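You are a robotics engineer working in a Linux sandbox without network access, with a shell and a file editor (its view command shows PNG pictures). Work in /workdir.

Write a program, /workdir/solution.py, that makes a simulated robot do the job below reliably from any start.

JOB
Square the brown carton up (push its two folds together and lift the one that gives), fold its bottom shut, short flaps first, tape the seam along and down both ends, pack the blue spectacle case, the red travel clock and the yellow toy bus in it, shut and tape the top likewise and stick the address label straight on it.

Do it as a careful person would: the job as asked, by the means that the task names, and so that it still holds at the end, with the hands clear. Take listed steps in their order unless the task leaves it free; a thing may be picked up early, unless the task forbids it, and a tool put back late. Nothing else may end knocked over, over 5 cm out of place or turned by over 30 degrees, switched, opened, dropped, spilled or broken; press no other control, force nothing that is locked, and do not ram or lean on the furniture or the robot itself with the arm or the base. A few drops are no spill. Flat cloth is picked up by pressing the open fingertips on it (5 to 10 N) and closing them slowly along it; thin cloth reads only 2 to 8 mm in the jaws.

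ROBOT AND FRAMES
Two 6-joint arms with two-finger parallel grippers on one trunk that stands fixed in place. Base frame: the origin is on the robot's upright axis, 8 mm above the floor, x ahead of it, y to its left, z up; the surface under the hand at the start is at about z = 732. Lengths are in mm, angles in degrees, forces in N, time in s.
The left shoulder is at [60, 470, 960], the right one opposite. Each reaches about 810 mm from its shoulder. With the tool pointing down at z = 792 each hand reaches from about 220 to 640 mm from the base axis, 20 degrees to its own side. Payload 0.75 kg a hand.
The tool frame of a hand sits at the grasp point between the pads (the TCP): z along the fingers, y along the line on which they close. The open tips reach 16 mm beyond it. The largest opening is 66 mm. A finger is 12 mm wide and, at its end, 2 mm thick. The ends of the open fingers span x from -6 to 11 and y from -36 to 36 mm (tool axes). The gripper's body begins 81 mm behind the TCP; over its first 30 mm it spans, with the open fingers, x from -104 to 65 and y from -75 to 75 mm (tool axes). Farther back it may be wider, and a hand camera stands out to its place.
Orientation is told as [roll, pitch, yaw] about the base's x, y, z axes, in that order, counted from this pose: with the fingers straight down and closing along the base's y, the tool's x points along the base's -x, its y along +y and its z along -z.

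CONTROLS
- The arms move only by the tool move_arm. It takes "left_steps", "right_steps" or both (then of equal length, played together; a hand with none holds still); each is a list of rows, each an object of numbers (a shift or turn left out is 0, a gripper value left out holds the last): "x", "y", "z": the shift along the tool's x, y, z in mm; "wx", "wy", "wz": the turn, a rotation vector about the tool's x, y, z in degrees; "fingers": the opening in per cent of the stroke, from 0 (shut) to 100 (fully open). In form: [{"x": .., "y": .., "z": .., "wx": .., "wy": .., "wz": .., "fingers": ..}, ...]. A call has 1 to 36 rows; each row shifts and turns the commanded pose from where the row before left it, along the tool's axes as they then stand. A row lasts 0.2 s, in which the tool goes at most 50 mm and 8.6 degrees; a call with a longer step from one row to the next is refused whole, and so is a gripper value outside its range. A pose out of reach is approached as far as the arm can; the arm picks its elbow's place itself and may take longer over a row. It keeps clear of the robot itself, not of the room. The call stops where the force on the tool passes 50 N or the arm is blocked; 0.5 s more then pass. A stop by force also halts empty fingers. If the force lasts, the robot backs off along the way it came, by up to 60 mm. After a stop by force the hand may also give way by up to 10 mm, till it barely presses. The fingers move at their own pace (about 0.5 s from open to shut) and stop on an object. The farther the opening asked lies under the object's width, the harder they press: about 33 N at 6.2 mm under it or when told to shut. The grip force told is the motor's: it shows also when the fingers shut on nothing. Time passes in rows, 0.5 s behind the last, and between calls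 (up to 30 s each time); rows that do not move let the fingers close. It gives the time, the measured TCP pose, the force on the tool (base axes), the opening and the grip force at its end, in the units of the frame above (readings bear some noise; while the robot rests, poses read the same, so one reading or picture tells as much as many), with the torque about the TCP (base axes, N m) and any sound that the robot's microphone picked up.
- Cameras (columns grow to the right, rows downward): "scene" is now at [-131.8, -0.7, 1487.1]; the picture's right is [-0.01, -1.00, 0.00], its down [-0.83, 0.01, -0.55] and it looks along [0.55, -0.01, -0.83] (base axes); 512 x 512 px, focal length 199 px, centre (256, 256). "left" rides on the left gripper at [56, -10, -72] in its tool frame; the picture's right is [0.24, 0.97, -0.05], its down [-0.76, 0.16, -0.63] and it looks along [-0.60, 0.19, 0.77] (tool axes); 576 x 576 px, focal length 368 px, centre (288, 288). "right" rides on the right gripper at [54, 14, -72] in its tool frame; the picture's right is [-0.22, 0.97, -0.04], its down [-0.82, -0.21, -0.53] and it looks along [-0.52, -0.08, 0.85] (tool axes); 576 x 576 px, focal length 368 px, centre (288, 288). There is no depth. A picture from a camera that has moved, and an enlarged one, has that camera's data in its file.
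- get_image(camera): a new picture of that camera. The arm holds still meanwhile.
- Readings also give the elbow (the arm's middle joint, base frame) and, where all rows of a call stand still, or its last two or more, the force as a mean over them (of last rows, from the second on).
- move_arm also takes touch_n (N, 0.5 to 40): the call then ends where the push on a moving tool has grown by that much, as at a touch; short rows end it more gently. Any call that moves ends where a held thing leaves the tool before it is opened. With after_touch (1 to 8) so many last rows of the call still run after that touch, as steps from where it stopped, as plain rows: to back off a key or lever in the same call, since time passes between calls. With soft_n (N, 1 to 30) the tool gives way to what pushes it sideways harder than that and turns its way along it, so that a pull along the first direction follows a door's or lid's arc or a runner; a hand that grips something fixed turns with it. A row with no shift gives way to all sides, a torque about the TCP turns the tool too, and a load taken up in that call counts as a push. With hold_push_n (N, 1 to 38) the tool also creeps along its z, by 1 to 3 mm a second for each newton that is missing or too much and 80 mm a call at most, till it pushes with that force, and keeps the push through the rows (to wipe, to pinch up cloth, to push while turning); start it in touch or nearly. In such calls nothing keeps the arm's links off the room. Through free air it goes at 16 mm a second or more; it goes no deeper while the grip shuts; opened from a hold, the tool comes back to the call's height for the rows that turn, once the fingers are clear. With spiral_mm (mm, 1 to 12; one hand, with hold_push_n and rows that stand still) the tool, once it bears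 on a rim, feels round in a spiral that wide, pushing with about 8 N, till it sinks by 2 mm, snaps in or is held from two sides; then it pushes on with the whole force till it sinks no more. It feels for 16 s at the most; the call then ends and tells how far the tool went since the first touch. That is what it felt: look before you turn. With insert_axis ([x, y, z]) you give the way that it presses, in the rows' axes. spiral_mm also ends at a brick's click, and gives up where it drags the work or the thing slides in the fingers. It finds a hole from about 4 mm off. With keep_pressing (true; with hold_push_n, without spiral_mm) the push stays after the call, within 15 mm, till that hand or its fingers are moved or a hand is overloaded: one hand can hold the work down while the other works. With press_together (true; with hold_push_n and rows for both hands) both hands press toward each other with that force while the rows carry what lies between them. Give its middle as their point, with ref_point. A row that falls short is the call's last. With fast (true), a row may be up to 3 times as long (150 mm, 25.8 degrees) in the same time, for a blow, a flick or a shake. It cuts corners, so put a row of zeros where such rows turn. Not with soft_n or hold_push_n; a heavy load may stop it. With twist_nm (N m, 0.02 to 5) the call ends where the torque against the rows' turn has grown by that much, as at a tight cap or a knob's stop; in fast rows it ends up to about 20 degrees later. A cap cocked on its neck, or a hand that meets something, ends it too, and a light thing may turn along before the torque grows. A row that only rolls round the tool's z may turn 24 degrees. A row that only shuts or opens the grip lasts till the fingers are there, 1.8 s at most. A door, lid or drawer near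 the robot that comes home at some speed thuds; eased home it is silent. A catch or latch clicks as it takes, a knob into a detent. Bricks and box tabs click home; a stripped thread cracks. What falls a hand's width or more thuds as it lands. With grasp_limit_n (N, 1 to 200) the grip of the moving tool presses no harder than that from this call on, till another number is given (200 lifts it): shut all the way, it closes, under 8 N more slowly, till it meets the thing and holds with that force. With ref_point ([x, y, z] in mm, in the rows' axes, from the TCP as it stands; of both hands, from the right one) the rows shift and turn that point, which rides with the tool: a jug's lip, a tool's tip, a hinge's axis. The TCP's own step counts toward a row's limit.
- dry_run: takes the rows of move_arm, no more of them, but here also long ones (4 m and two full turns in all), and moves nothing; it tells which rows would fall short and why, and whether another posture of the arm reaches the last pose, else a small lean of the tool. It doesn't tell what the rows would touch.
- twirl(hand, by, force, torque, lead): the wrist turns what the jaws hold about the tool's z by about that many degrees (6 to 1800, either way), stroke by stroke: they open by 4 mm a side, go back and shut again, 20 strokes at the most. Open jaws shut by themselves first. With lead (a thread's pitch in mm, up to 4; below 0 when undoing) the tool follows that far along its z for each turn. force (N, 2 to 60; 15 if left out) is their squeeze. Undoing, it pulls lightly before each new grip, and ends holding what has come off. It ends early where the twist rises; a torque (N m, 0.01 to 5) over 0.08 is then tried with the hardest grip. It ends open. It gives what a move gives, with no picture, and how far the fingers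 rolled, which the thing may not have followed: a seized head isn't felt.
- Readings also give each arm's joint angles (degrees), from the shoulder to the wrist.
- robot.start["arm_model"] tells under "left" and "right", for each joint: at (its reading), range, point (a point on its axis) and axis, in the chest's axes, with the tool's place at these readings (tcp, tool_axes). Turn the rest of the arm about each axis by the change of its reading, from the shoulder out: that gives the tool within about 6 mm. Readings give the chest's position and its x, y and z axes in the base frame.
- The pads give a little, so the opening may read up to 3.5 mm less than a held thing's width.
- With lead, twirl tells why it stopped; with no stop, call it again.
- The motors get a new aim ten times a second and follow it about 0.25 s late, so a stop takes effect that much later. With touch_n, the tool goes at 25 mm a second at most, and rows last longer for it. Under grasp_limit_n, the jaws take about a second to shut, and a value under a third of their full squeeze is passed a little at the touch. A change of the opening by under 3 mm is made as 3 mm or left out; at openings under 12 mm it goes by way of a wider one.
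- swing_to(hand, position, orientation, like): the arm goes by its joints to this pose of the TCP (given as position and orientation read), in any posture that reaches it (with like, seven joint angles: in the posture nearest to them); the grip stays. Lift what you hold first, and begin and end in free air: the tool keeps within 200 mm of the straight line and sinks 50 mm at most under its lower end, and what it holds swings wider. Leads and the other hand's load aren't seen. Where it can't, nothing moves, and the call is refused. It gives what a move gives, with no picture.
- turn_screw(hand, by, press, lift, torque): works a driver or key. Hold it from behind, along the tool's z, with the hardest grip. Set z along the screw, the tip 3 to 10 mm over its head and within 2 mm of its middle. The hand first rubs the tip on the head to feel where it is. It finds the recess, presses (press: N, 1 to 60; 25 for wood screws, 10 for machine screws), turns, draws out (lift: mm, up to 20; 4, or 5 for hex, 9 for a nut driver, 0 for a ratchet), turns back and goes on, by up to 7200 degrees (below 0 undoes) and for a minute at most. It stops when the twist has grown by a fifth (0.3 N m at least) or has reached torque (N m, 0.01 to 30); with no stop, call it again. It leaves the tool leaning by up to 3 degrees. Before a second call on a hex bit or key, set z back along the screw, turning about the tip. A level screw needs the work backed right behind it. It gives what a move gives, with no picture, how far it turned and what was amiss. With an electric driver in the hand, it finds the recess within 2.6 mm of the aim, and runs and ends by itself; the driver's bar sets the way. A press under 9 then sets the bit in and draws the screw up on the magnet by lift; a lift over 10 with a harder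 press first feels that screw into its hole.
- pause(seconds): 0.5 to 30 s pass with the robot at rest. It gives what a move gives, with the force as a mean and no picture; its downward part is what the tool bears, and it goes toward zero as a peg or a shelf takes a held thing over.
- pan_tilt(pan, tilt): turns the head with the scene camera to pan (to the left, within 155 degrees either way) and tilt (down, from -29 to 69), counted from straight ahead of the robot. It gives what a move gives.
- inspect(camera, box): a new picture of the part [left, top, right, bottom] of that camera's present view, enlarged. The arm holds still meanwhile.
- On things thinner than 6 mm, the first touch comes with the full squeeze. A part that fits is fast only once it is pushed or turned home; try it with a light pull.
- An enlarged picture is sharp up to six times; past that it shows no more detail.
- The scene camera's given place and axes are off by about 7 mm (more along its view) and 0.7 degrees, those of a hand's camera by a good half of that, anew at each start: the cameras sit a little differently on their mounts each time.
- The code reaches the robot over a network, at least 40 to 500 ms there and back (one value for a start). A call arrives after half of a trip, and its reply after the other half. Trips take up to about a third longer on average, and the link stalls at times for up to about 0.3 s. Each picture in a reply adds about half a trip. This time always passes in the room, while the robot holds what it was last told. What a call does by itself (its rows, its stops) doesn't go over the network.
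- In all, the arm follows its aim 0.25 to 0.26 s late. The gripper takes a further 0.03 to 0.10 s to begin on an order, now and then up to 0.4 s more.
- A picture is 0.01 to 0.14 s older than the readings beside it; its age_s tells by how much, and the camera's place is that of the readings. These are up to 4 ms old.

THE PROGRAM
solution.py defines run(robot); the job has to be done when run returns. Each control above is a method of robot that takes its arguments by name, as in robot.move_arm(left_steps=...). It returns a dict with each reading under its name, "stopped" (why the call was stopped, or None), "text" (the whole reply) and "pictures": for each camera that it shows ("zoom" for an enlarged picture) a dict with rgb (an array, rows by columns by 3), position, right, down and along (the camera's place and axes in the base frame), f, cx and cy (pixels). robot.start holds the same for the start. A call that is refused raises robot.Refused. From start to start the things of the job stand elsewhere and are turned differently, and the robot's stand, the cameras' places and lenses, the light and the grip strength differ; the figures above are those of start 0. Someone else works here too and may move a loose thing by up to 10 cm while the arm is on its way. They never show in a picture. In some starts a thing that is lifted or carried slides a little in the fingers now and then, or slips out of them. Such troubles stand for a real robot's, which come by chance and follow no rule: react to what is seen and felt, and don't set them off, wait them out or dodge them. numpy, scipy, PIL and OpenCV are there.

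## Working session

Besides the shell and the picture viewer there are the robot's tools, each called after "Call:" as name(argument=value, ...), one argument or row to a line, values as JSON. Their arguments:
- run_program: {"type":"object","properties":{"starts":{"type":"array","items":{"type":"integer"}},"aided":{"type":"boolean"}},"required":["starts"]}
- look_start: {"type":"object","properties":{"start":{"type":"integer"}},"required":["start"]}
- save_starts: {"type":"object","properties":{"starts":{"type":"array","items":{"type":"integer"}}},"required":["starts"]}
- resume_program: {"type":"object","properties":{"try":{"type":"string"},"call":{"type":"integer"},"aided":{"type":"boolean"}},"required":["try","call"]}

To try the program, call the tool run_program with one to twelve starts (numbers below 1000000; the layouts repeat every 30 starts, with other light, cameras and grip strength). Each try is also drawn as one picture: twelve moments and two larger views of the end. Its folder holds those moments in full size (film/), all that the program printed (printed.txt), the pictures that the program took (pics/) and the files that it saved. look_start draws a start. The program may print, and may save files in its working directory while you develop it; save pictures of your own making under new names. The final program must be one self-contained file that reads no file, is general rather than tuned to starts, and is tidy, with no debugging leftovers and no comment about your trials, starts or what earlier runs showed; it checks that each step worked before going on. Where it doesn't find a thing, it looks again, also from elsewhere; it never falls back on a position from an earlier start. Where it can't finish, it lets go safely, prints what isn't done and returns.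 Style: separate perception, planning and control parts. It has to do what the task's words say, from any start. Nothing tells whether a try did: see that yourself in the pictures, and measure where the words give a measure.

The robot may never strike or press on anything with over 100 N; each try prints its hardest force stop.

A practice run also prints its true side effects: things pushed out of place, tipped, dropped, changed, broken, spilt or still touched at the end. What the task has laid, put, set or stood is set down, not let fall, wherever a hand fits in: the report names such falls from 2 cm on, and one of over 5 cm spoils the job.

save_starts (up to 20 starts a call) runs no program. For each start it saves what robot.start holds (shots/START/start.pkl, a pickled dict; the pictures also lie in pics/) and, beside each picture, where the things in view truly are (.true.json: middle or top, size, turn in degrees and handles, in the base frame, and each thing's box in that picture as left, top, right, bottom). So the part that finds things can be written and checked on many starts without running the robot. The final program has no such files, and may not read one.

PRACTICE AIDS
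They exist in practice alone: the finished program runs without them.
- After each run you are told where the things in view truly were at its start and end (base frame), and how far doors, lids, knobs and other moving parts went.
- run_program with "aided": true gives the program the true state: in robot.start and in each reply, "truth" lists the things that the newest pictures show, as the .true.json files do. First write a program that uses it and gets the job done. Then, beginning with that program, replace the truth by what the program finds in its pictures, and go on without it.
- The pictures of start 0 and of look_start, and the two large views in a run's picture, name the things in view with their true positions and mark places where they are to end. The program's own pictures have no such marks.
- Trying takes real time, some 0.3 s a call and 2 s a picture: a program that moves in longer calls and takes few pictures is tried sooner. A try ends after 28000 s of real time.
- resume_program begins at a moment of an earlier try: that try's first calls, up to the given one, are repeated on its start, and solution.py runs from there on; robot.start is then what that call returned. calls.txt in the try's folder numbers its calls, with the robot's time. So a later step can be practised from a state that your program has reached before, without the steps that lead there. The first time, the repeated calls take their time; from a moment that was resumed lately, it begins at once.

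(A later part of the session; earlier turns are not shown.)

```bash
cd /workdir && cat src/c_picture.py src/d_match.py
```

```text
# ======================================================================================
# Perception: pictures and calibration
# ======================================================================================

class Picture:
    """An image with its camera: x to the right, y down, z along the view."""

    def __init__(self, rgb, camera, focal, centre):
        self.rgb, self.camera, self.focal, self.centre = rgb, camera, focal, centre
        self.hidden = None

    @classmethod
    def from_reply(cls, data):
        axes = Rotation.from_matrix(np.column_stack([data['right'], data['down'], data['along']]))
        camera = Pose(np.asarray(data['position'], float), axes.as_matrix())
        return cls(np.ascontiguousarray(data['rgb']), camera, data['f'], vec(data['cx'], data['cy']) - 0.5)

    def corrected(self, error):
        camera = Pose(self.camera.p + error[:3], from_rotvec(error[3:6]) @ self.camera.R)
        return Picture(self.rgb, camera, self.focal, self.centre)

    def project(self, points):
        local = self.camera.local(points)
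        return self.centre + self.focal * local[..., :2] / np.maximum(local[..., 2:], 1.0)

    def on_level(self, pixels, height):
        """Where the rays through pixels meet a level plane."""
        flat = (np.asarray(pixels, float) - self.centre) / self.focal
        rays = np.concatenate([flat, np.ones_like(flat[..., :1])], -1) @ self.camera.R.T
        return self.camera.p + rays * (height - self.camera.p[2]) / rays[..., 2:]

    def scale(self, point):
        """Pixels per mm at a point."""
        return self.focal / self.camera.local(point)[2]

    def holds(self, pixels, border=2):
        limit = vec(*self.rgb.shape[1::-1]) - 1 - border
        return np.all((pixels >= border) & (pixels <= limit), -1)

    def cover(self, solids, grow=0):
        """The mask of what convex solids, each given by its corners, cover in the picture."""
        mask = np.zeros(self.rgb.shape[:2], np.uint8)
        for corners in solids:
            pixels = np.clip(self.project(corners), -1e4, 1e4)
            cv2.fillConvexPoly(mask, cv2.convexHull(np.round(pixels * 8).astype(np.int32)), 1, shift=3)
        return grown(mask, grow)


def grown(mask, pixels):
    """A mask widened, or for a negative number narrowed, by some pixels."""
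    size = 2 * int(round(abs(pixels))) + 1
    change = cv2.dilate if pixels > 0 else cv2.erode
    return change(mask.astype(np.uint8), cv2.getStructuringElement(cv2.MORPH_ELLIPSE, (size, size))) > 0


def sample(image, pixels):
    """An image's values at fractional pixels."""
    flat = np.asarray(pixels, np.float32).reshape(-1, 2)
    padded = np.resize(flat, (len(flat) // 4096 + 1, min(len(flat) + 1, 4096), 2))
    values = cv2.remap(np.asarray(image, np.float32), padded, None, cv2.INTER_LINEAR, borderMode=cv2.BORDER_REPLICATE)
    return values.reshape(-1, *image.shape[2:])[:len(flat)].reshape(np.shape(pixels)[:-1] + image.shape[2:])


def grid(*ranges):
    return np.stack(np.meshgrid(*ranges, indexing='ij'), -1).reshape(-1, len(ranges))


def steps(reach, step):
    """Values from -reach to reach."""
    count = int(round(reach / step))
    return np.arange(-count, count + 1) * float(step)


def finger_outline(picture, tool, width):
    """Points (tool axes) on the free outline of the fingertips, with their outward normals in the picture."""
    points, normals = [], []
    body = [tool.at(box_corners(*block)) for block in HAND_BLOCKS[:3]]
    for side in (1, -1):
        hull = finger_hull(width, side, 28)
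        pixels = picture.project(tool.at(hull))
        order = cv2.convexHull(pixels.astype(np.float32), returnPoints=False).ravel()
        others = picture.cover(body + [tool.at(finger_hull(width, -side, 65))], 2)
        for a, b in zip(order, np.roll(order, -1)):
            along = pixels[b] - pixels[a]
            if max(hull[a, 2], hull[b, 2]) < TIP[2] or norm(along) < 3:
                continue
            normal = unit((along[1], -along[0]))
            normal *= np.sign(normal @ (pixels[a] - pixels.mean(0)))
            for share in np.linspace(0, 1, int(norm(along) / 2) + 2)[1:-1]:
                pixel = pixels[a] + share * along
                if picture.holds(pixel, 20) and not sample(others, pixel + normal):
                    points.append(hull[a] + share * (hull[b] - hull[a]))
                    normals.append(normal)
    return np.array(points), np.array(normals)


def find_fingers(picture, tool, width, reach=28):
    """Match the outline of the dark fingers; gives its points, their pixels and normals, or None."""
    points, normals = finger_outline(picture, tool, width)
    if len(points) < 20:
        return None
    bright = cv2.GaussianBlur(picture.rgb.max(2).astype(np.float32), (0, 0), 0.7)
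    level = np.log(bright + 12)
    pixels = picture.project(tool.at(points))
    span = steps(reach * picture.scale(tool.p), 1)
    shifts = grid(span, span)
    moved = pixels + shifts[:, None]
    score = np.clip(sample(level, moved + 1.5 * normals) - sample(level, moved - 1.5 * normals), -0.4, 0.4).mean(1)
    if score.max() < 0.27:
        return None
    pixels = moved[score.argmax()]
    profile = sample(bright, pixels[:, None] + normals[:, None] * steps(2.5, 0.5)[:, None])
    inside, outside = profile[:, :3].mean(1), profile[:, -3:].mean(1)
    clear = outside > 1.5 * inside + 10
    dark_share = ((outside - profile.mean(1))[clear] / (outside - inside)[clear]).clip(0, 1)
    pixels = pixels[clear] + normals[clear] * (5.5 * (dark_share - 0.5))[:, None]
    return (points[clear], pixels, normals[clear]) if clear.sum() >= 14 else None


class Calibration:
    """The errors of the scene camera's mounting and of the joints' zeros, and the table's height.

    They are fitted to the fingertips as seen in pictures and to touches on the table."""

    SPREAD = np.concatenate([[7, 7, 7, 0.7, 0.7, 0.7], [1, 0.7, 0.7, 2, 2, 2] * 2])

    def __init__(self):
        self.errors = np.zeros(18)
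        self.table = None
        self.sightings, self.touches = [], []

    @property
    def camera(self):
        return self.errors[:6]

    def joints(self, side, errors=None):
        errors = self.errors if errors is None else errors
        return errors[6:12] if side == 'left' else errors[12:18]

    def see_fingers(self, picture, side, q, width):
        tool = Kinematics(side).forward(q + self.joints(side))
        found = find_fingers(picture.corrected(self.camera), tool, width)
        if found is not None:
            self.sightings.append((Picture(None, picture.camera, picture.focal, picture.centre), side, q, *found))
        return found is not None

    def _tip_heights(self, errors):
        heights = []
        for side, q in self.touches:
            tool = Kinematics(side).forward(q + self.joints(side, errors))
            heights.append(tool.at(np.vstack([finger_hull(0, s, 20) for s in (1, -1)]))[:, 2].min())
        return np.array(heights)

    def _misfit(self, errors):
        parts = [errors / self.SPREAD * 0.5]
        for picture, side, q, points, pixels, normals in self.sightings:
            tool = Kinematics(side).forward(q + self.joints(side, errors))
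            off = ((picture.corrected(errors).project(tool.at(points)) - pixels) * normals).sum(1)
            parts.append(off / picture.scale(tool.p) * np.sqrt(8 / len(off)))
        if self.touches:
            heights = self._tip_heights(errors)
            parts.append(heights - heights.mean())
        return np.concatenate(parts)

    def solve(self):
        self.errors = least_squares(self._misfit, self.errors, loss='soft_l1', f_scale=0.7, x_scale=self.SPREAD).x
        if self.touches:
            self.table = float(np.median(self._tip_heights(self.errors)))


# ======================================================================================
# Perception: matching drawn edges to a picture
# ======================================================================================

class Lines(namedtuple('Lines', 'points along')):
    """Short pieces of edges in space: their middles, and their directions times their lengths."""

    @classmethod
    def between(cls, starts, ends, spacing):
        starts, spans = np.asarray(starts, float), np.asarray(ends, float) - starts
        counts = np.maximum(np.round(np.linalg.norm(spans, axis=1) / spacing), 1).astype(int)
        edge = np.repeat(np.arange(len(counts)), counts)
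        index = np.arange(len(edge)) - np.repeat(np.cumsum(counts) - counts, counts)
        along = spans[edge] / counts[edge, None]
        return cls(starts[edge] + (index[:, None] + 0.5) * along, along)

    @classmethod
    def joined(cls, parts):
        return cls(*map(np.vstack, zip(*parts)))

    def where(self, keep):
        return Lines(self.points[keep], self.along[keep])


def silhouettes(picture, solids, spacing):
    """The outlines of convex solids, of which each hides those after it."""
    parts, nearer = [], []
    for corners in solids:
        pixels = picture.project(corners)
        order = cv2.convexHull(pixels.astype(np.float32), returnPoints=False).ravel()
        lines = Lines.between(corners[order], corners[np.roll(order, -1)], spacing)
        for ring in nearer:
            side, offset = np.roll(ring, -1, 0) - ring, picture.project(lines.points)[:, None] - ring
            cross = side[:, 0] * offset[..., 1] - side[:, 1] * offset[..., 0]
            lines = lines.where((cross > 0).any(1) & (cross < 0).any(1))
        parts.append(lines)
        nearer.append(pixels[order])
    return Lines.joined(parts)


class Edges:
    """How well a picture shows an edge, for each pixel and each of eight directions, at three blurs."""

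    BLURS = (5.0, 2.2, 0.8)     # mm
    CHANCE = 0.2                # what plain surfaces score

    def __init__(self, picture, near):
        self.picture, self.scale = picture, picture.scale(near)
        level = np.log(cv2.GaussianBlur(picture.rgb.astype(np.float32), (0, 0), 0.9) + 30)
        grey = level.mean(2, keepdims=True)
        level = grey + 1.6 * (level - grey)
        gx, gy = (cv2.Scharr(level, -1, *order) / 32 for order in ((1, 0), (0, 1)))
        xx, xy, yy = (gx * gx).mean(2), (gx * gy).mean(2), (gy * gy).mean(2)
        change = [np.sqrt(np.maximum(cos(a) ** 2 * xx + sin(2 * a) * xy + sin(a) ** 2 * yy, 0))
                  for a in np.arange(8) * 22.5]
        across = [np.maximum(change[(k + 4) % 8] - change[k], 0).astype(np.float32) for k in range(8)]
        self.strength = [value / (value + 0.03) for value in across]
        self.unseen = np.zeros(grey.shape[:2], bool)
        self.unseen[[0, -1]] = self.unseen[:, [0, -1]] = True
        self._maps = {}
        self.ignore(picture.hidden)

    def ignore(self, mask):
        self.unseen |= mask
        self._maps.clear()

    def _map(self, level):
        if level not in self._maps:
            blur = max(self.BLURS[level] * self.scale, 0.5)
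            disc = cv2.getStructuringElement(cv2.MORPH_ELLIPSE, (2 * int(0.8 * blur) + 1,) * 2)
            maps = []
            for value in self.strength:
                value = cv2.GaussianBlur(np.where(self.unseen, np.float32(0), value), (0, 0), min(blur, 1.0))
                value = cv2.GaussianBlur(cv2.dilate(value, disc), (0, 0), 0.7 * blur) if level < 2 else value
                maps.append(np.where(self.unseen, np.float32(0), value - self.CHANCE))
            self._maps[level] = np.vstack(maps)
        return self._maps[level]

    def read(self, lines, level, shifts=None):
        """Each piece's score (for each shift in space, if any are given) and its length as seen, in mm."""
        pixels = self.picture.project(lines.points)
        along = self.picture.project(lines.points + lines.along) - pixels
        direction = np.round(np.arctan2(along[:, 1], along[:, 0]) * 8 / np.pi) % 8
        if shifts is not None:
            pixels = self.picture.project(lines.points + shifts[:, None])
        rows, columns = self.unseen.shape
        pixels = np.clip(pixels, 0, (columns - 1, rows - 1))
        pixels[..., 1] += rows * direction
        return sample(self._map(level), pixels), np.linalg.norm(along, axis=1) / self.scale

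    def total(self, lines, level, shifts=None):
        values, lengths = self.read(lines, level, shifts)
        return values @ lengths

    def mean(self, lines, level, shifts=None):
        values, lengths = self.read(lines, level, shifts)
        return values @ lengths / max(lengths.sum(), 1.0)

    def quality(self, lines):
        """The mean score of the pieces that are in view, and their length."""
        pixels = self.picture.project(lines.points)
        values, lengths = self.read(lines.where(sample(self.unseen, pixels) < 0.5), 1)
        return float(values @ lengths / max(lengths.sum(), 1.0)), float(lengths.sum())


def climb(score, start, strides, levels=(0, 1, 2)):
    """Raise score(values, level) by ever shorter strides, on ever sharper edges."""
    values = np.array(start, float)
    for level in levels:
        best = score(values, level)
        for share in ((1.0, 0.5), (0.5, 0.25), (0.25, 0.1))[level]:
            for _ in range(8):
                before = best
                for move in np.diag(share * np.asarray(strides, float))[np.nonzero(strides)]:
                    for trial in (values + move, values - move):
                        value = score(trial, level)
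                        if value > best:
                            best, values = value, trial
                            break
                if best == before:
                    break
    return values, best


class Colours:
    """Soft masks of red, blue, pale and dark, judged against the picture's own table and light."""

    def __init__(self, picture):
        level = np.log(cv2.GaussianBlur(picture.rgb.astype(np.float32), (0, 0), 1.0) + 12)
        red, warm = level[..., 0] - level[..., 1], level[..., 0] - level[..., 2]
        bright = level.max(2)
        table = ~picture.hidden & (bright > np.median(bright[~picture.hidden]) - 0.3)
        table &= warm > np.percentile(warm[table], 30)
        self.red = np.clip((red - np.median(red[table]) - 0.15) / 0.35, 0, 1)
        self.blue = np.clip((-warm - 0.05) / 0.4, 0, 1)
        self.dark = np.clip((np.median(bright[table]) - bright - 0.2) / 0.5, 0, 1)
        self.pale = np.clip(2 - 2.5 * np.abs(warm) / max(np.median(warm[table]), 0.5), 0, 1) * (1 - self.dark)
```

```bash
cd /workdir && cat src/e_things.py src/m_control.py src/z_dev.py dev/lib.py dev/t_survey.py dev/e31.py
```

```text
# ======================================================================================
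# Perception: the rigid things on the table
# ======================================================================================

def rounded_block(low, high, radius):
    octant = np.array([unit(v) for v in itertools.product((0, 1), repeat=3) if any(v)])
    signs = box_corners((-1, -1, -1), (1, 1, 1))
    inner = box_corners(np.add(low, radius), np.subtract(high, radius))
    return (inner[:, None] + radius * signs[:, None] * octant).reshape(-1, 3)


def drum(x, y, radius, *heights):
    turn = np.arange(0, 360, 15)
    return np.vstack([np.column_stack([x + radius * cos(turn), y + radius * sin(turn), 0 * turn + z]) for z in heights])


class Kind:
    """What a thing looks like: convex solids in its own frame (origin on the table), and coloured spots."""

    def __init__(self, name, solids, spots, yaws, least, varies=False):
        self.name, self.solids, self.yaws, self.least, self.varies = name, solids, yaws, least, varies
        self.spots = {colour: np.array(points, float) for colour, points in spots.items()}
        self.low, self.high = np.vstack(solids).min(0) * (1, 1, 0), np.vstack(solids).max(0)
        self.spacing = float(np.clip(norm(self.high - self.low) / 22, 5, 30))


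CASE = Kind('spectacle case', [rounded_block((-76, -27.4, 0), (76, 27.4, 36), 14)],
            {'blue': grid((-55, -20, 20, 55), (-14, 14), (34,))}, np.arange(-90, 90, 10), 0.75, varies=True)
CLOCK = Kind('travel clock', [drum(0, 0, 23.5, 26), rounded_block((-27.3, -27.3, 0), (27.3, 27.3, 26), 5)],
             {'pale': drum(0, 0, 14, 26)[::4], 'red': grid((-23, 23), (-23, 23), (24,))},
             np.arange(-45, 45, 15), 0.7, varies=True)
BUS = Kind('toy bus', [rounded_block((-50, -19.5, 5), (50, 19.5, 40), 4)], {}, np.arange(-90, 90, 10), 0.25,
           varies=True)
ROLLER = vec(293, -31, 31)
ROLLER_RADIUS = 13.0
GUN = Kind('tape gun', [drum(184, 29, 38, 56), drum(184, 29, 53.5, 6, 55), drum(*ROLLER[:2], 12.5, 56),
                        rounded_block((0, -13, 11), (127, 13, 47), 6)],
           {'red': [(x, 0, 40) for x in (20, 60, 100)] + drum(184, 29, 25, 56)[::5].tolist()},
           np.arange(-90, 91, 6), 0.75)
LABEL_LENGTH, LABEL_WIDTH, FEEDER_HEIGHT = 114.0, 76.0, 75.0
LABEL = Kind('address label', [grid((-57, 57), (-38, 38), (FEEDER_HEIGHT,))],
             {'pale': grid((-50, -10, 15, 50), (-32, 32), (FEEDER_HEIGHT,)),
              'dark': grid((0, 40, 66), (-47, 47), (FEEDER_HEIGHT,))}, np.arange(-80, 81, 8), 0.9)
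LEAFLET = Kind('leaflet', [np.array([(x, y, z) for x, z in ((0, 3), (124, 265)) for y in (-210, 210)], float)],
               {'pale': [(124 * t, y, 265 * t) for t in (0.1, 0.35, 0.6) for y in (-190, 0, 190)]},
               np.arange(-40, 41, 4), 0.7)
TABLE = Kind('table', [grid((-375, 375), (-700, 700), (0,))], {}, np.arange(-24, 25, 1), 0.15)


class Thing(namedtuple('Thing', 'kind pose stretch score')):
    """A thing as found: where it lies, and how much longer, wider and higher it is than its kind."""

    def solids(self):
        return [self.pose.at(solid * self.stretch) for solid in self.kind.solids]

    def lines(self, picture):
        return silhouettes(picture, self.solids(), self.kind.spacing)

    @property
    def size(self):
        return (self.kind.high - self.kind.low) * self.stretch

    @property
    def box(self):
        return Box(self.pose, self.kind.low * self.stretch, self.kind.high * self.stretch)

    @property
    def middle(self):
        return self.box.corners().mean(0)


class Finder:
    """Looks for things in one picture."""

    def __init__(self, picture, near):
        self.picture, self.edges, self.colours = picture, Edges(picture, near), Colours(picture)

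    def ignore(self, solids):
        self.edges.ignore(self.picture.cover(solids, 2))

    def tint(self, thing, shifts=np.zeros((1, 3))):
        shares = []
        for colour, spots in thing.kind.spots.items():
            pixels = self.picture.project(thing.pose.at(spots * thing.stretch) + shifts[:, None])
            seen = sample(self.edges.unseen, pixels) < 0.5
            values = sample(getattr(self.colours, colour), pixels) * seen
            shares.append(values.sum(-1) / np.maximum(seen.sum(-1), 0.6 * len(spots)))
        return np.prod(shares, 0) ** (1 / len(shares)) if shares else np.zeros(len(shifts))

    def score(self, thing, level):
        return float(self.edges.mean(thing.lines(self.picture), level) + 0.7 * self.tint(thing)[0])

    def candidates(self, kind, places, count):
        """The likeliest (x, y, yaw) for a thing whose middle lies at one of some places."""
        found = []
        for yaw in kind.yaws:
            origin = places.mean(0) - rot_z(yaw) @ ((kind.low + kind.high) / 2 * (1, 1, 0))
            thing, shifts = Thing(kind, upright(*origin, yaw), np.ones(3), 0), places - places.mean(0)
            tint = self.tint(thing, shifts)
            shifts, tint = shifts[tint >= 0.6 * tint.max()], tint[tint >= 0.6 * tint.max()]
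            scores = self.edges.mean(thing.lines(self.picture), 0, shifts) + 0.7 * tint
            found += [(scores[k], *(origin + shifts[k])[:2], yaw) for k in np.argsort(-scores)[:6]]
        chosen = []
        for _, *values in sorted(found, reverse=True):
            if all(np.abs(np.subtract(values, other)).max() > 15 for other in chosen):
                chosen.append(values)
        return chosen[:count]

    def find(self, kind, places, count=3):
        """The best match for a kind of thing about some places on a level, or None."""
        def build(v, score=0.0):
            return Thing(kind, upright(v[0], v[1], places[0, 2], v[2]), vec(v[3], v[3], v[4]), score)

        def judge(v, level):
            return self.score(build(v), level) - 3 * ((v[3] - 1) ** 2 + (v[4] - 1) ** 2)

        turn = 0.5 * (kind.yaws[1] - kind.yaws[0])
        strides = (4, 4, turn, 0.05 * kind.varies, 0.08 * kind.varies)
        fits = [climb(judge, (*start, 1, 1), strides) for start in self.candidates(kind, places, count)]
        values, score = max(fits, key=lambda fit: fit[1])
        return build(values, score) if score >= kind.least else None


def area(middle, reach_x, reach_y, step):
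    return grid(steps(reach_x, step), steps(reach_y, step), (0,)) + middle


# ======================================================================================
# Control
# ======================================================================================

NO_PUSH = np.zeros(3)
Goal = namedtuple('Goal', 'pose width push', defaults=(None, None, NO_PUSH))


class Arm(Kinematics):
    """What is known of one arm: its readings, where it is meant to be, and the command that holds it there."""

    def __init__(self, side, calibration, reply):
        super().__init__(side)
        self.calibration = calibration
        self.read(reply)
        self.forget_command()

    def read(self, reply):
        turn = Rotation.from_euler('xyz', reply[self.side + '_orientation'], degrees=True).as_matrix()
        reading = Pose(vec(*reply[self.side + '_position']), turn @ TOOL_DOWN)
        self.q_read = self.inverse(reading, np.delete(reply[self.side + '_joint angles'], 2))
        self.width = reply[self.side + '_gripper_width']
        self.force = vec(*reply[self.side + '_force'])

    def forget_command(self):
        """After a stop the command is only roughly known, till the next swing sets it anew."""
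        self.command, self.sure = self.forward(self.q_read), False
        self.q_aim, self.moving, self.push = self.q_read, np.zeros(6), NO_PUSH

    @property
    def zeros(self):
        return self.calibration.joints(self.side)

    @property
    def q(self):
        return self.q_read + self.zeros

    @property
    def pose(self):
        return self.forward(self.q)

    @property
    def tip(self):
        return self.pose.at(TIP)

    @property
    def aim(self):
        return self.forward(self.q_aim + self.zeros)

    @property
    def shortfall(self):
        """The way from the fingertips to where they are meant to be."""
        return self.aim.at(TIP) - self.tip

    def solids(self):
        return hand_solids(self.pose, self.width) + [link.corners() for link in self.links(self.q)]

    def command_for(self, pose, push, moving):
        q = self.inverse(pose, self.q_aim) - self.zeros
        return self.forward(q + self.lead(q, moving, push))

    def next_row(self, pose, width, push):
        q = self.inverse(pose, self.q_aim) - self.zeros
        self.moving = np.clip(self.moving + (q - self.q_aim) / 0.15, -1, 1)
        command = self.command_for(pose, push, self.moving)
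        step = self.command.inverse() @ command
        shift, turn = step.p, to_rotvec(step.R)
        shift, turn = shift / max(1.0, norm(shift) / 49), turn / max(1.0, norm(turn) / 8.4)
        self.command, self.q_aim, self.push = self.command @ Pose(shift, from_rotvec(turn)), q, push
        row = dict(zip(('x', 'y', 'z', 'wx', 'wy', 'wz'), map(float, (*shift, *turn))))
        if width is not None:
            row['fingers'] = float(np.clip(100 * width / WIDEST, 0, 100))
        return row


class Rig:
    """The robot's controls, with the sag and the friction of the soft joints allowed for."""

    def __init__(self, robot):
        self.robot = robot
        self.calibration = Calibration()
        self.arms = {side: Arm(side, self.calibration, robot.start) for side in SIDES}
        self.wide_view = None
        self.heard = []

    def _take(self, reply):
        for arm in self.arms.values():
            arm.read(reply)
        self.heard += re.findall(r'heard: (.*)', reply['text'])
        return reply

    def _rows(self, goals, step, turn):
        """Rows that take the hands through their goals side by side."""
        rows = {side: [] for side in goals}
        for index in range(max(map(len, goals.values()))):
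            legs, count = [], 1
            for side, own in goals.items():
                arm, goal = self.arms[side], own[min(index, len(own) - 1)]
                end = goal.pose or arm.aim
                legs.append((arm, arm.aim, arm.push, end, goal))
                distance, angle = arm.command.gap(arm.command_for(end, goal.push, arm.moving))
                count = max(count, int(np.ceil(max(distance / step, angle / turn))))
            for share in np.arange(1, count + 1) / count:
                for arm, start, push, end, goal in legs:
                    row = arm.next_row(start.toward(end, share), goal.width, push + share * (goal.push - push))
                    rows[arm.side].append(row)
        return rows

    def move(self, step=36.0, turn=7.0, rest=0, grip_limit=None, **goals):
        """Lead one hand or both (left=..., right=...) through poses or goals; False if that was stopped."""
        goals = {side: [Goal(g) if isinstance(g, Pose) else g for g in (own if isinstance(own, list) else [own])]
                 for side, own in goals.items()}
        rows = {side: own + [{'x': 0.0}] * rest for side, own in self._rows(goals, step, turn).items()}
        options = {} if grip_limit is None else {'grasp_limit_n': grip_limit}
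        for first in range(0, len(next(iter(rows.values()))), 36):
            part = {side + '_steps': own[first:first + 36] for side, own in rows.items()}
            reply = self._take(self.robot.move_arm(**part, **options))
            if reply['stopped']:
                for side in SIDES if 'measured one' in reply['stopped'] else goals:
                    self.arms[side].forget_command()
                return False
            for side in goals:
                self.arms[side].sure &= side + ' hand out of reach' not in reply['text']
        return True

    def grip(self, side, width, **options):
        return self.move(rest=2, **options, **{side: Goal(None, width, self.arms[side].push)})

    def swing(self, side, pose):
        """Go to a pose in free air by the robot's own means, which also sets the command anew."""
        arm = self.arms[side]
        q = arm.inverse(pose) - arm.zeros
        moving = np.clip(q - arm.q_read, -1, 1)
        command = arm.forward(q + arm.lead(q, moving, NO_PUSH))
        orientation = Rotation.from_matrix(command.R @ TOOL_DOWN).as_euler('xyz', degrees=True)
        try:
            reply = self._take(self.robot.swing_to(hand=side, position=command.p.tolist(),
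                                                   orientation=orientation.tolist(), like=np.insert(q, 2, 0).tolist()))
        except self.robot.Refused:
            return False
        arm.forget_command()
        if not reply['stopped']:
            arm.command, arm.sure, arm.q_aim, arm.moving = command, True, q, moving
        return arm.sure

    def turn_head(self, pan, tilt):
        self._take(self.robot.pan_tilt(pan=pan, tilt=tilt))
        self._take(self.robot.pause(seconds=0.5))
        self.wide_view = Picture.from_reply(self.robot.get_image(camera='scene')['pictures']['scene'])

    def raw_view(self, point, reach):
        """An enlarged picture of what lies within some mm of a point, with the camera as it is told."""
        size = self.wide_view.rgb.shape[0]
        half = int(np.clip(reach * self.wide_view.scale(point), 30, size / 2))
        left, top = np.clip(self.wide_view.project(point).astype(int) - half, 0, size - 2 * half).tolist()
        reply = self.robot.inspect(camera='scene', box=[left, top, left + 2 * half, top + 2 * half])
        return Picture.from_reply(reply['pictures']['zoom'])

    def view(self, point, reach):
        """The same with the calibrated camera, and the mask of what the robot itself hides."""
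        picture = self.raw_view(point, reach).corrected(self.calibration.camera)
        solids = [solid for arm in self.arms.values() for solid in arm.solids()]
        plate = Box(ROBOT_PLATE.pose, vec(-60, *ROBOT_PLATE.low[1:]), ROBOT_PLATE.high)
        picture.hidden = picture.cover(solids + [plate.corners()], 4 * picture.scale(point))
        return picture




# ------------------------------------------------------------------ development harness
import pickle, json, base64, time, sys, zlib
from PIL import Image
LOG=open('log.txt','w',buffering=1)
def f1(v): return np.round(np.asarray(v, float), 1).tolist()
def f0(v): return np.round(np.asarray(v, float)).astype(int).tolist()
def log(*a): print(*a,file=LOG)
def plain(o):
    return pickle.dumps(o)
class Spy:
    def __init__(s,robot,n=0):
        s.r=robot; s.n=n; s.start=robot.start; s.Refused=robot.Refused; s.T={}; s.t=robot.start.get('clock',0); s.fresh={}
    def __getattr__(s,name):
        def call(**k):
            try: r=getattr(s.r,name)(**k)
            except s.Refused as e:
                s.n+=1; log(f'#{s.n} REFUSED',name,e); raise
            s.n+=1; s.t=r.get('clock',s.t)
            t=r.get('truth') or []
            if r.get('pictures'):
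                s.fresh={x['name']:x for x in (t['things'] if isinstance(t,dict) else t)}; s.T.update(s.fresh)
            extra=[l for l in r['text'].split('\n') if 'reach' in l or 'heard' in l]
            if r['stopped'] or extra: log(f'#{s.n} !!',name,(r['stopped'] or '')[:150],[e[:170] for e in extra])
            return r
        return call
def short(n): return ''.join(w[0] for w in n.split()[2:])
def truth_line(T):
    c=T.get('brown carton',{})
    return ' '.join(f"{short(n)}={t['now']:.0f}" for n,t in sorted(T.items()) if 'now' in t and abs(t['now'])>1.5)+f" {c.get('centre','')} {c.get('yaw','')} {c.get('tilt','')}"
def save_pic(rig,p,tag):
    name=f'p{rig.robot.n:03d}_{tag}'
    Image.fromarray(p.rgb).save(name+'.png')
    pickle.dump(dict(cam=tuple(p.camera),f=p.focal,c=p.centre,hidden=np.packbits(p.hidden) if getattr(p,'hidden',None) is not None else None,truth=rig.robot.fresh,table=rig.calibration.table,errors=rig.calibration.errors,
        arms={h:(a.q_read,a.width) for h,a in rig.arms.items()}),open(name+'.pkl','wb'))
_raw,_view,_move=Rig.raw_view,Rig.view,Rig.move
def _raw2(s,*a):
    p=_raw(s,*a)
    if sys._getframe(1).f_code.co_name!='view': save_pic(s,p,'raw')
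    return p
def _view2(s,*a):
    p=_view(s,*a); f=sys._getframe(1); tag=f.f_code.co_name.strip('<>_'); save_pic(s,p,tag); log(f'#{s.robot.n} t={s.robot.t:.0f} view {tag}<{f.f_back.f_code.co_name}',truth_line(s.robot.fresh)); return p
def _move2(s,*a,**k):
    ok=_move(s,*a,**k); f=sys._getframe(1)
    if f.f_code.co_name=='grip': f=f.f_back
    if f.f_code.co_name!='travel' or max(norm(x.shortfall) for h,x in s.arms.items() if h in k)>8:
        log(f'#{s.robot.n} {f.f_code.co_name}',*[f"{h[0].upper()} {f0(x.tip)} sf{f0(x.shortfall)} F{f0(x.force)} w{x.width:.0f}".replace(', ',',') for h,x in s.arms.items() if h in k])
    return ok
Rig.raw_view,Rig.view,Rig.move=_raw2,_view2,_move2
"""exec the src modules into the importing namespace"""
import glob, sys, pickle, json, os
_src=''.join(open(f).read() for f in sorted(glob.glob('/workdir/src/[a-y]_*.py')))
open('/workdir/tmp/_all.py','w').write(_src)
exec(compile(_src,'/workdir/tmp/_all.py','exec'))
from PIL import Image
np.set_printoptions(precision=2,suppress=True,linewidth=200)
def R_from_rpy(rpy): return Rotation.from_euler('xyz', rpy, degrees=True).as_matrix() @ TOOL_DOWN
def six(q7): return np.array(q7, float)[[0, 1, 3, 4, 5, 6]]
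def f1(v): return np.round(np.asarray(v, float), 1).tolist()
def montage(ims,cols,path='/workdir/tmp/m.png'):
    h=max(i.shape[0] for i in ims); w=max(i.shape[1] for i in ims); rows=-(-len(ims)//cols)
    m=np.zeros((rows*h,cols*w,3),np.uint8)
    for k,i in enumerate(ims):
        if i.ndim==2: i=np.dstack([i]*3)
        m[k//cols*h:k//cols*h+i.shape[0],k%cols*w:k%cols*w+i.shape[1]]=i
    Image.fromarray(m).save(path)
def load_pic(path,errors=None):
    d=pickle.load(open(path[:-4]+'.pkl','rb')); p=Picture(np.array(Image.open(path[:-4]+'.png')),Pose(*d['cam']),d['f'],d['c'])
    if errors is not None: p=p.corrected(errors)
    p.hidden=np.zeros((512,512),bool) if d['hidden'] is None else np.unpackbits(d['hidden']).reshape(512,512)>0; p.d=d
    return p
def f0(v): return np.round(np.asarray(v, float)).astype(int).tolist()
def crop(p,c,half,n=400,im=None):
    u=p.project(c); h=half*p.scale(vec(*c)); M=np.array([[n/2/h,0,n/2-u[0]*n/2/h],[0,n/2/h,n/2-u[1]*n/2/h]]); return cv2.warpAffine(p.rgb if im is None else im,M,(n,n),flags=cv2.INTER_CUBIC)
def layout(s):
    from maps import tr
    T=tr(s%30)
    for f in glob.glob(f'/workdir/runs/047_start{s%30}/p00[6-9]*.pkl'): T.update(pickle.load(open(f,'rb'))['truth'])
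    return T
def errors47(s): return np.array(eval(open(f'/workdir/runs/047_start{s}/log.txt').read().split('\n')[-2]))
import sys,time; sys.path.insert(0,'/workdir/dev')
from lib import *
def draw(im,p,lines,col=(0,255,0),k=1):
    for a,b in zip(p.project(lines.points-lines.along*.3),p.project(lines.points+lines.along*.3)): cv2.line(im,tuple(np.round(((a+.5)*k-.5)*8).astype(int)),tuple(np.round(((b+.5)*k-.5)*8).astype(int)),col,1,cv2.LINE_AA,3)
if __name__=='__main__':
  ims=[]
  for s in (1,4,6,9,12,15,20,21,23,27):
    T=layout(s); z=T['brown carton']['foot_top_z'][0]; e=errors47(s); t=time.time()
    P=[load_pic(f,e) for f in sorted(glob.glob(f'runs/047_start{s}/p00[6-9]*.png'))]
    F=Finder(P[0],vec(450,-200,z)); o={}; im=P[0].rgb.copy()
    o['table']=F.find(TABLE,area((560,-200,z),130,300,8))
    o['parcel leaflet']=F.find(LEAFLET,area((660,-320,z),160,300,8))
    o['red tape gun']=Finder(P[3],vec(440,-600,z)).find(GUN,area((450,-600,z),220,230,6))
    F=Finder(P[1],vec(450,110,z))
    for n,k in (('address label',LABEL),('blue spectacle case',CASE),('red travel clock',CLOCK),('yellow toy bus',BUS)):
        o[n]=th=F.find(k,area((440,110,z),230,320,5))
        if th: F.ignore(th.solids() if k is not LABEL else [th.pose.at(box_corners((-35,-60,0),(85,60,75)))])
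    print(s,'%.1fs'%(time.time()-t),end=' ')
    for n,th in o.items():
        if th is None: print(n,'NONE',end=' | '); continue
        draw(im,P[0],th.lines(P[0]))
        if n in T: print(n.split()[-1][:4],'%.2f'%th.score,*f0((th.middle-T[n]['centre'])[:2]),'%.0f'%wrap(th.pose.yaw-T[n]['yaw'],90),*(['s',*f0(th.size-T[n]['size'])] if th.kind.varies else []),end=' | ')
        else: print(n.split()[-1][:4],'%.2f'%th.score,end=' | ')
    print(); ims.append(im[90:400])
  montage(ims,4)
SHOW_POSES = [((330, 90, 880, 180, 20, 170), (320, -370, 880, 90, 20, 140)),
              ((300, -80, 880, -90, 40, -130), (300, -480, 880, 60, 40, 130)),
              ((250, 50, 1000, -150, 60, -170), (320, -200, 1000, 120, 20, 150)),
              ((390, 140, 880, -120, 40, -150), (250, -80, 1000, 90, 60, 140)),
              ((240, 190, 1000, -90, 20, -130), (350, -90, 880, 90, 40, 130)),
              ((400, 120, 880, 120, 20, 120), (360, -180, 880, 90, 20, 130)),
              ((300, 250, 880, -90, 40, -140), (260, -130, 1000, -120, 20, -120)),
              ((300, -60, 880, -90, 40, -130), (310, -510, 880, -120, 0, -70))]
def run(robot):
    rig=Rig(Spy(robot))
    rig.swing('left',tip_pose((250,440,1030),tool_axes(0,10))); rig.swing('right',tip_pose((270,-530,1110),tool_axes(-15,30)))
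    rig.turn_head(-15,53)
    rig.view(vec(450,-200,740),780); rig.view(vec(450,110,740),340); rig.view(vec(410,-260,740),340); rig.view(vec(440,-600,740),340)
    for a,b in SHOW_POSES:
        rig.move(rest=1,**{h:Goal(tip_pose(p[:3],tool_axes(*p[3:])),66) for h,p in zip(SIDES,(a,b))})
        p=rig.raw_view((vec(*a)+b)[:3]/2,norm((vec(*a)-b)[:3])/2+100)
        print(*[int(rig.calibration.see_fingers(p,h,x.q_read,x.width)) for h,x in rig.arms.items()],sep='',end=' ')
    rig.calibration.solve(); log(f1(rig.calibration.errors))
    for h in SIDES: rig.swing(h,tip_pose((250,SIDES[h]*470,1500),tool_axes(0,160)))
    robot.pan_tilt(pan=0,tilt=-25)
```

```bash
cd /workdir && python3 - <<'E'
import re
s=open('dev/lib.py').read()
s=s.replace("""np.array(eval(open(f'/workdir/runs/047_start{s}/log.txt').read().split('\\n')[-2]))""","""np.array(eval([l for l in open(f'/workdir/runs/047_start{s}/log.txt') if l.startswith('[')][-1]))""")
open('dev/lib.py','w').write(s)
E
python3 dev/t_survey.py; cat dev/maps.py | head -40; cat runs/047_start9/log.txt | cut -c1-200 | head -30
```

```text
1 3.1s tabl 0.15 | leaf 1.10 | gun 1.25 3 5 -2 | labe 1.15 -6 3 1 | case 1.32 -9 2 0 s 1 1 2 | cloc 1.22 -9 2 2 s 0 0 2 | bus 0.37 289 -203 -12 s -4 -4 3 | 
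4 3.0s table NONE | leaf 1.15 | gun 1.19 -1 5 -1 | labe 1.24 -2 -1 0 | case 0.93 -5 -17 -1 s -10 -3 1 | cloc 1.28 -1 -1 0 s 0 0 -2 | bus 0.42 2 0 -0 s -4 -5 -6 | 
6 3.0s tabl 0.33 | leaf 1.17 | gun 1.19 | labe 1.18 4 -4 0 | case 1.21 3 -4 -0 s 2 0 0 | cloc 1.19 7 -2 -3 s 0 0 0 | bus 0.55 -186 -71 -27 s 9 1 0 | 
9 3.1s tabl 0.22 | leaf 1.12 -30 17 2 | gun 1.11 6 6 0 | labe 1.23 1 4 0 | case 1.33 -1 4 0 s 3 1 -1 | cloc 1.22 -1 3 1 s -1 -1 -1 | bus 0.42 2 2 1 s -1 -4 -5 | 
12 3.1s tabl 0.28 | leaf 1.15 | gun 1.22 1 -1 -0 | labe 1.27 -2 -1 0 | case 1.23 -3 -1 0 s 1 1 -2 | cloc 1.32 -2 -1 -1 s 0 0 -1 | bus 0.38 -1 0 -1 s -3 -4 -2 | 
15 3.1s tabl 0.18 | leaf 1.16 -19 4 -0 | gun 1.02 -1 3 -1 | labe 1.32 -6 3 0 | case 1.31 -6 3 0 s 1 1 0 | cloc 1.25 -6 2 2 s -1 -1 -1 | bus 0.32 -3 2 0 s -2 -3 -3 | 
20 3.0s tabl 0.30 | leaf 1.17 | gun 1.18 | labe 1.15 -1 4 1 | case 1.30 -1 2 0 s 1 0 1 | cloc 1.20 -2 2 2 s -1 -1 1 | bus 0.53 -375 -196 28 s 8 0 1 | 
21 3.0s tabl 0.19 | leaf 1.13 -1 -2 -2 | gun 1.12 6 0 -1 | labe 1.22 3 -1 0 | case 1.11 1 0 0 s 3 2 -1 | cloc 1.21 1 -2 2 s 1 1 -2 | bus 0.39 5 1 -0 s -7 -6 -4 | 
23 3.0s tabl 0.26 | leaf 1.10 -2 -4 -0 | gun 1.16 9 2 -1 | labe 1.29 5 0 0 | case 1.37 6 -1 0 s 1 1 1 | cloc 1.19 4 -2 2 s 1 1 0 | bus 0.41 4 2 -1 s -1 -3 1 | 
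27 3.1s tabl 0.20 | leaf 1.15 | gun 1.09 -2 5 -3 | labe 1.24 -2 0 0 | case 0.85 -7 3 2 s 15 5 -4 | cloc 1.23 0 1 2 s 1 1 -1 | bus 0.46 -5 1 -1 s -2 -3 2 | 
import sys; sys.path.insert(0,'/workdir/dev')
from base import *
import cv2
def tr(st):
    T={}
    for c in ['scene','left','right']:
        for t in json.load(open(f'/workdir/shots/{st}/pics/000_{c}.true.json'))['things']: T[t['name']]=t
    if 'brown carton' not in T:
        i=T['brown carton inside']; z=i['top'][2]-73
        T['brown carton']={'centre':list(np.array([*i['top'][:2],z+2])+45*Rz(i['yaw'])[:,1]),'yaw':i['yaw'],'foot_top_z':[z,z+3],'size':[210,101,4]}
    return T
if __name__=='__main__':
  ims=[]
  for st in range(30):
    s=pickle.load(open(f'/workdir/shots/{st}/start.pkl','rb')); p=s['pictures']['scene']; T=tr(st); z0=T['brown carton']['foot_top_z'][0]
    k=4.0; W,H=350,200
    u,v=np.meshgrid(np.arange(W),np.arange(H)); P=np.stack([850-v*k,520-u*k,np.full(u.shape,z0)],-1)
    m=project(p,P).astype(np.float32); im=cv2.remap(p['rgb'],m[...,0],m[...,1],cv2.INTER_LINEAR).copy()
    px=lambda P:(int((520-P[1])/k),int((850-P[0])/k))
    for h in SIDE: cv2.circle(im,px(shoulder(h)),int(600/k),(0,255,0),1); cv2.circle(im,px(shoulder(h)),int(720/k),(0,120,0),1)
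    def rect(c,sz,yaw,col):
        R=Rz(yaw)[:2,:2]; pts=[px(np.array(c[:2])+R@[a*sz[0]/2,b*sz[1]/2]) for a,b in((1,1),(1,-1),(-1,-1),(-1,1))]; cv2.polylines(im,[np.array(pts)],True,col,1)
    for n,t in T.items():
        if 'size' in t and 'centre' in t and n!='brown carton': rect(t['centre'],t['size'],t['yaw'],(255,0,255))
    c=T['brown carton']; rect(np.array(c['centre'])+70*Rz(c['yaw'])[:,0],(350,241),c['yaw'],(0,255,255))
    cv2.putText(im,str(st),(2,14),0,0.5,(255,255,0),1); ims.append(im)
  Image.fromarray(np.vstack([np.hstack(ims[i*5:i*5+5]) for i in range(6)])).save('/workdir/tmp/maps.png')
#6 t=6 view run<<module> bw=178   
#7 t=6 view run<<module> bw=178 [337.0, -289.0, 749.0] -81.0 0
#8 t=6 view run<<module> bw=178 [337.0, -289.0, 749.0] -81.0 0
#9 t=6 view run<<module> bw=178 [337.0, -289.0, 749.0] -81.0 0
#10 run L [332,89,882] sf[-2,1,-2] F[-2,2,0] w66 R [321,-369,879] sf[-1,-1,1] F[1,-1,1] w66
#12 run L [299,-82,880] sf[1,2,0] F[0,0,1] w66 R [301,-480,881] sf[-1,0,-1] F[0,0,1] w66
#14 run L [249,49,1001] sf[1,1,-1] F[-2,2,0] w66 R [319,-199,996] sf[1,-1,4] F[-2,0,-1] w66
#16 run L [390,138,880] sf[0,2,0] F[0,-1,0] w66 R [250,-80,999] sf[0,0,1] F[1,2,-1] w66
#18 run L [238,192,998] sf[2,-2,2] F[2,-1,2] w66 R [353,-90,876] sf[-3,0,4] F[-2,-1,1] w66
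#20 run L [400,120,879] sf[0,0,1] F[-3,4,-1] w66 R [361,-181,881] sf[-1,1,-1] F[0,0,-1] w66
#22 run L [299,251,882] sf[1,-1,-2] F[2,-1,-1] w66 R [260,-129,1000] sf[0,-1,0] F[-2,-3,-1] w66
#24 run L [300,-61,880] sf[0,1,0] F[-1,2,0] w66 R [311,-510,880] sf[-1,0,0] F[1,0,1] w66
[4.3, -3.5, -11.3, -0.2, 0.1, 0.3, 0.1, -0.0, -0.1, -1.8, 1.3, 2.1, 0.6, 0.6, -0.4, -0.8, -0.4, 1.2]
#26 REFUSED swing_to it found no way there; nothing moved
```

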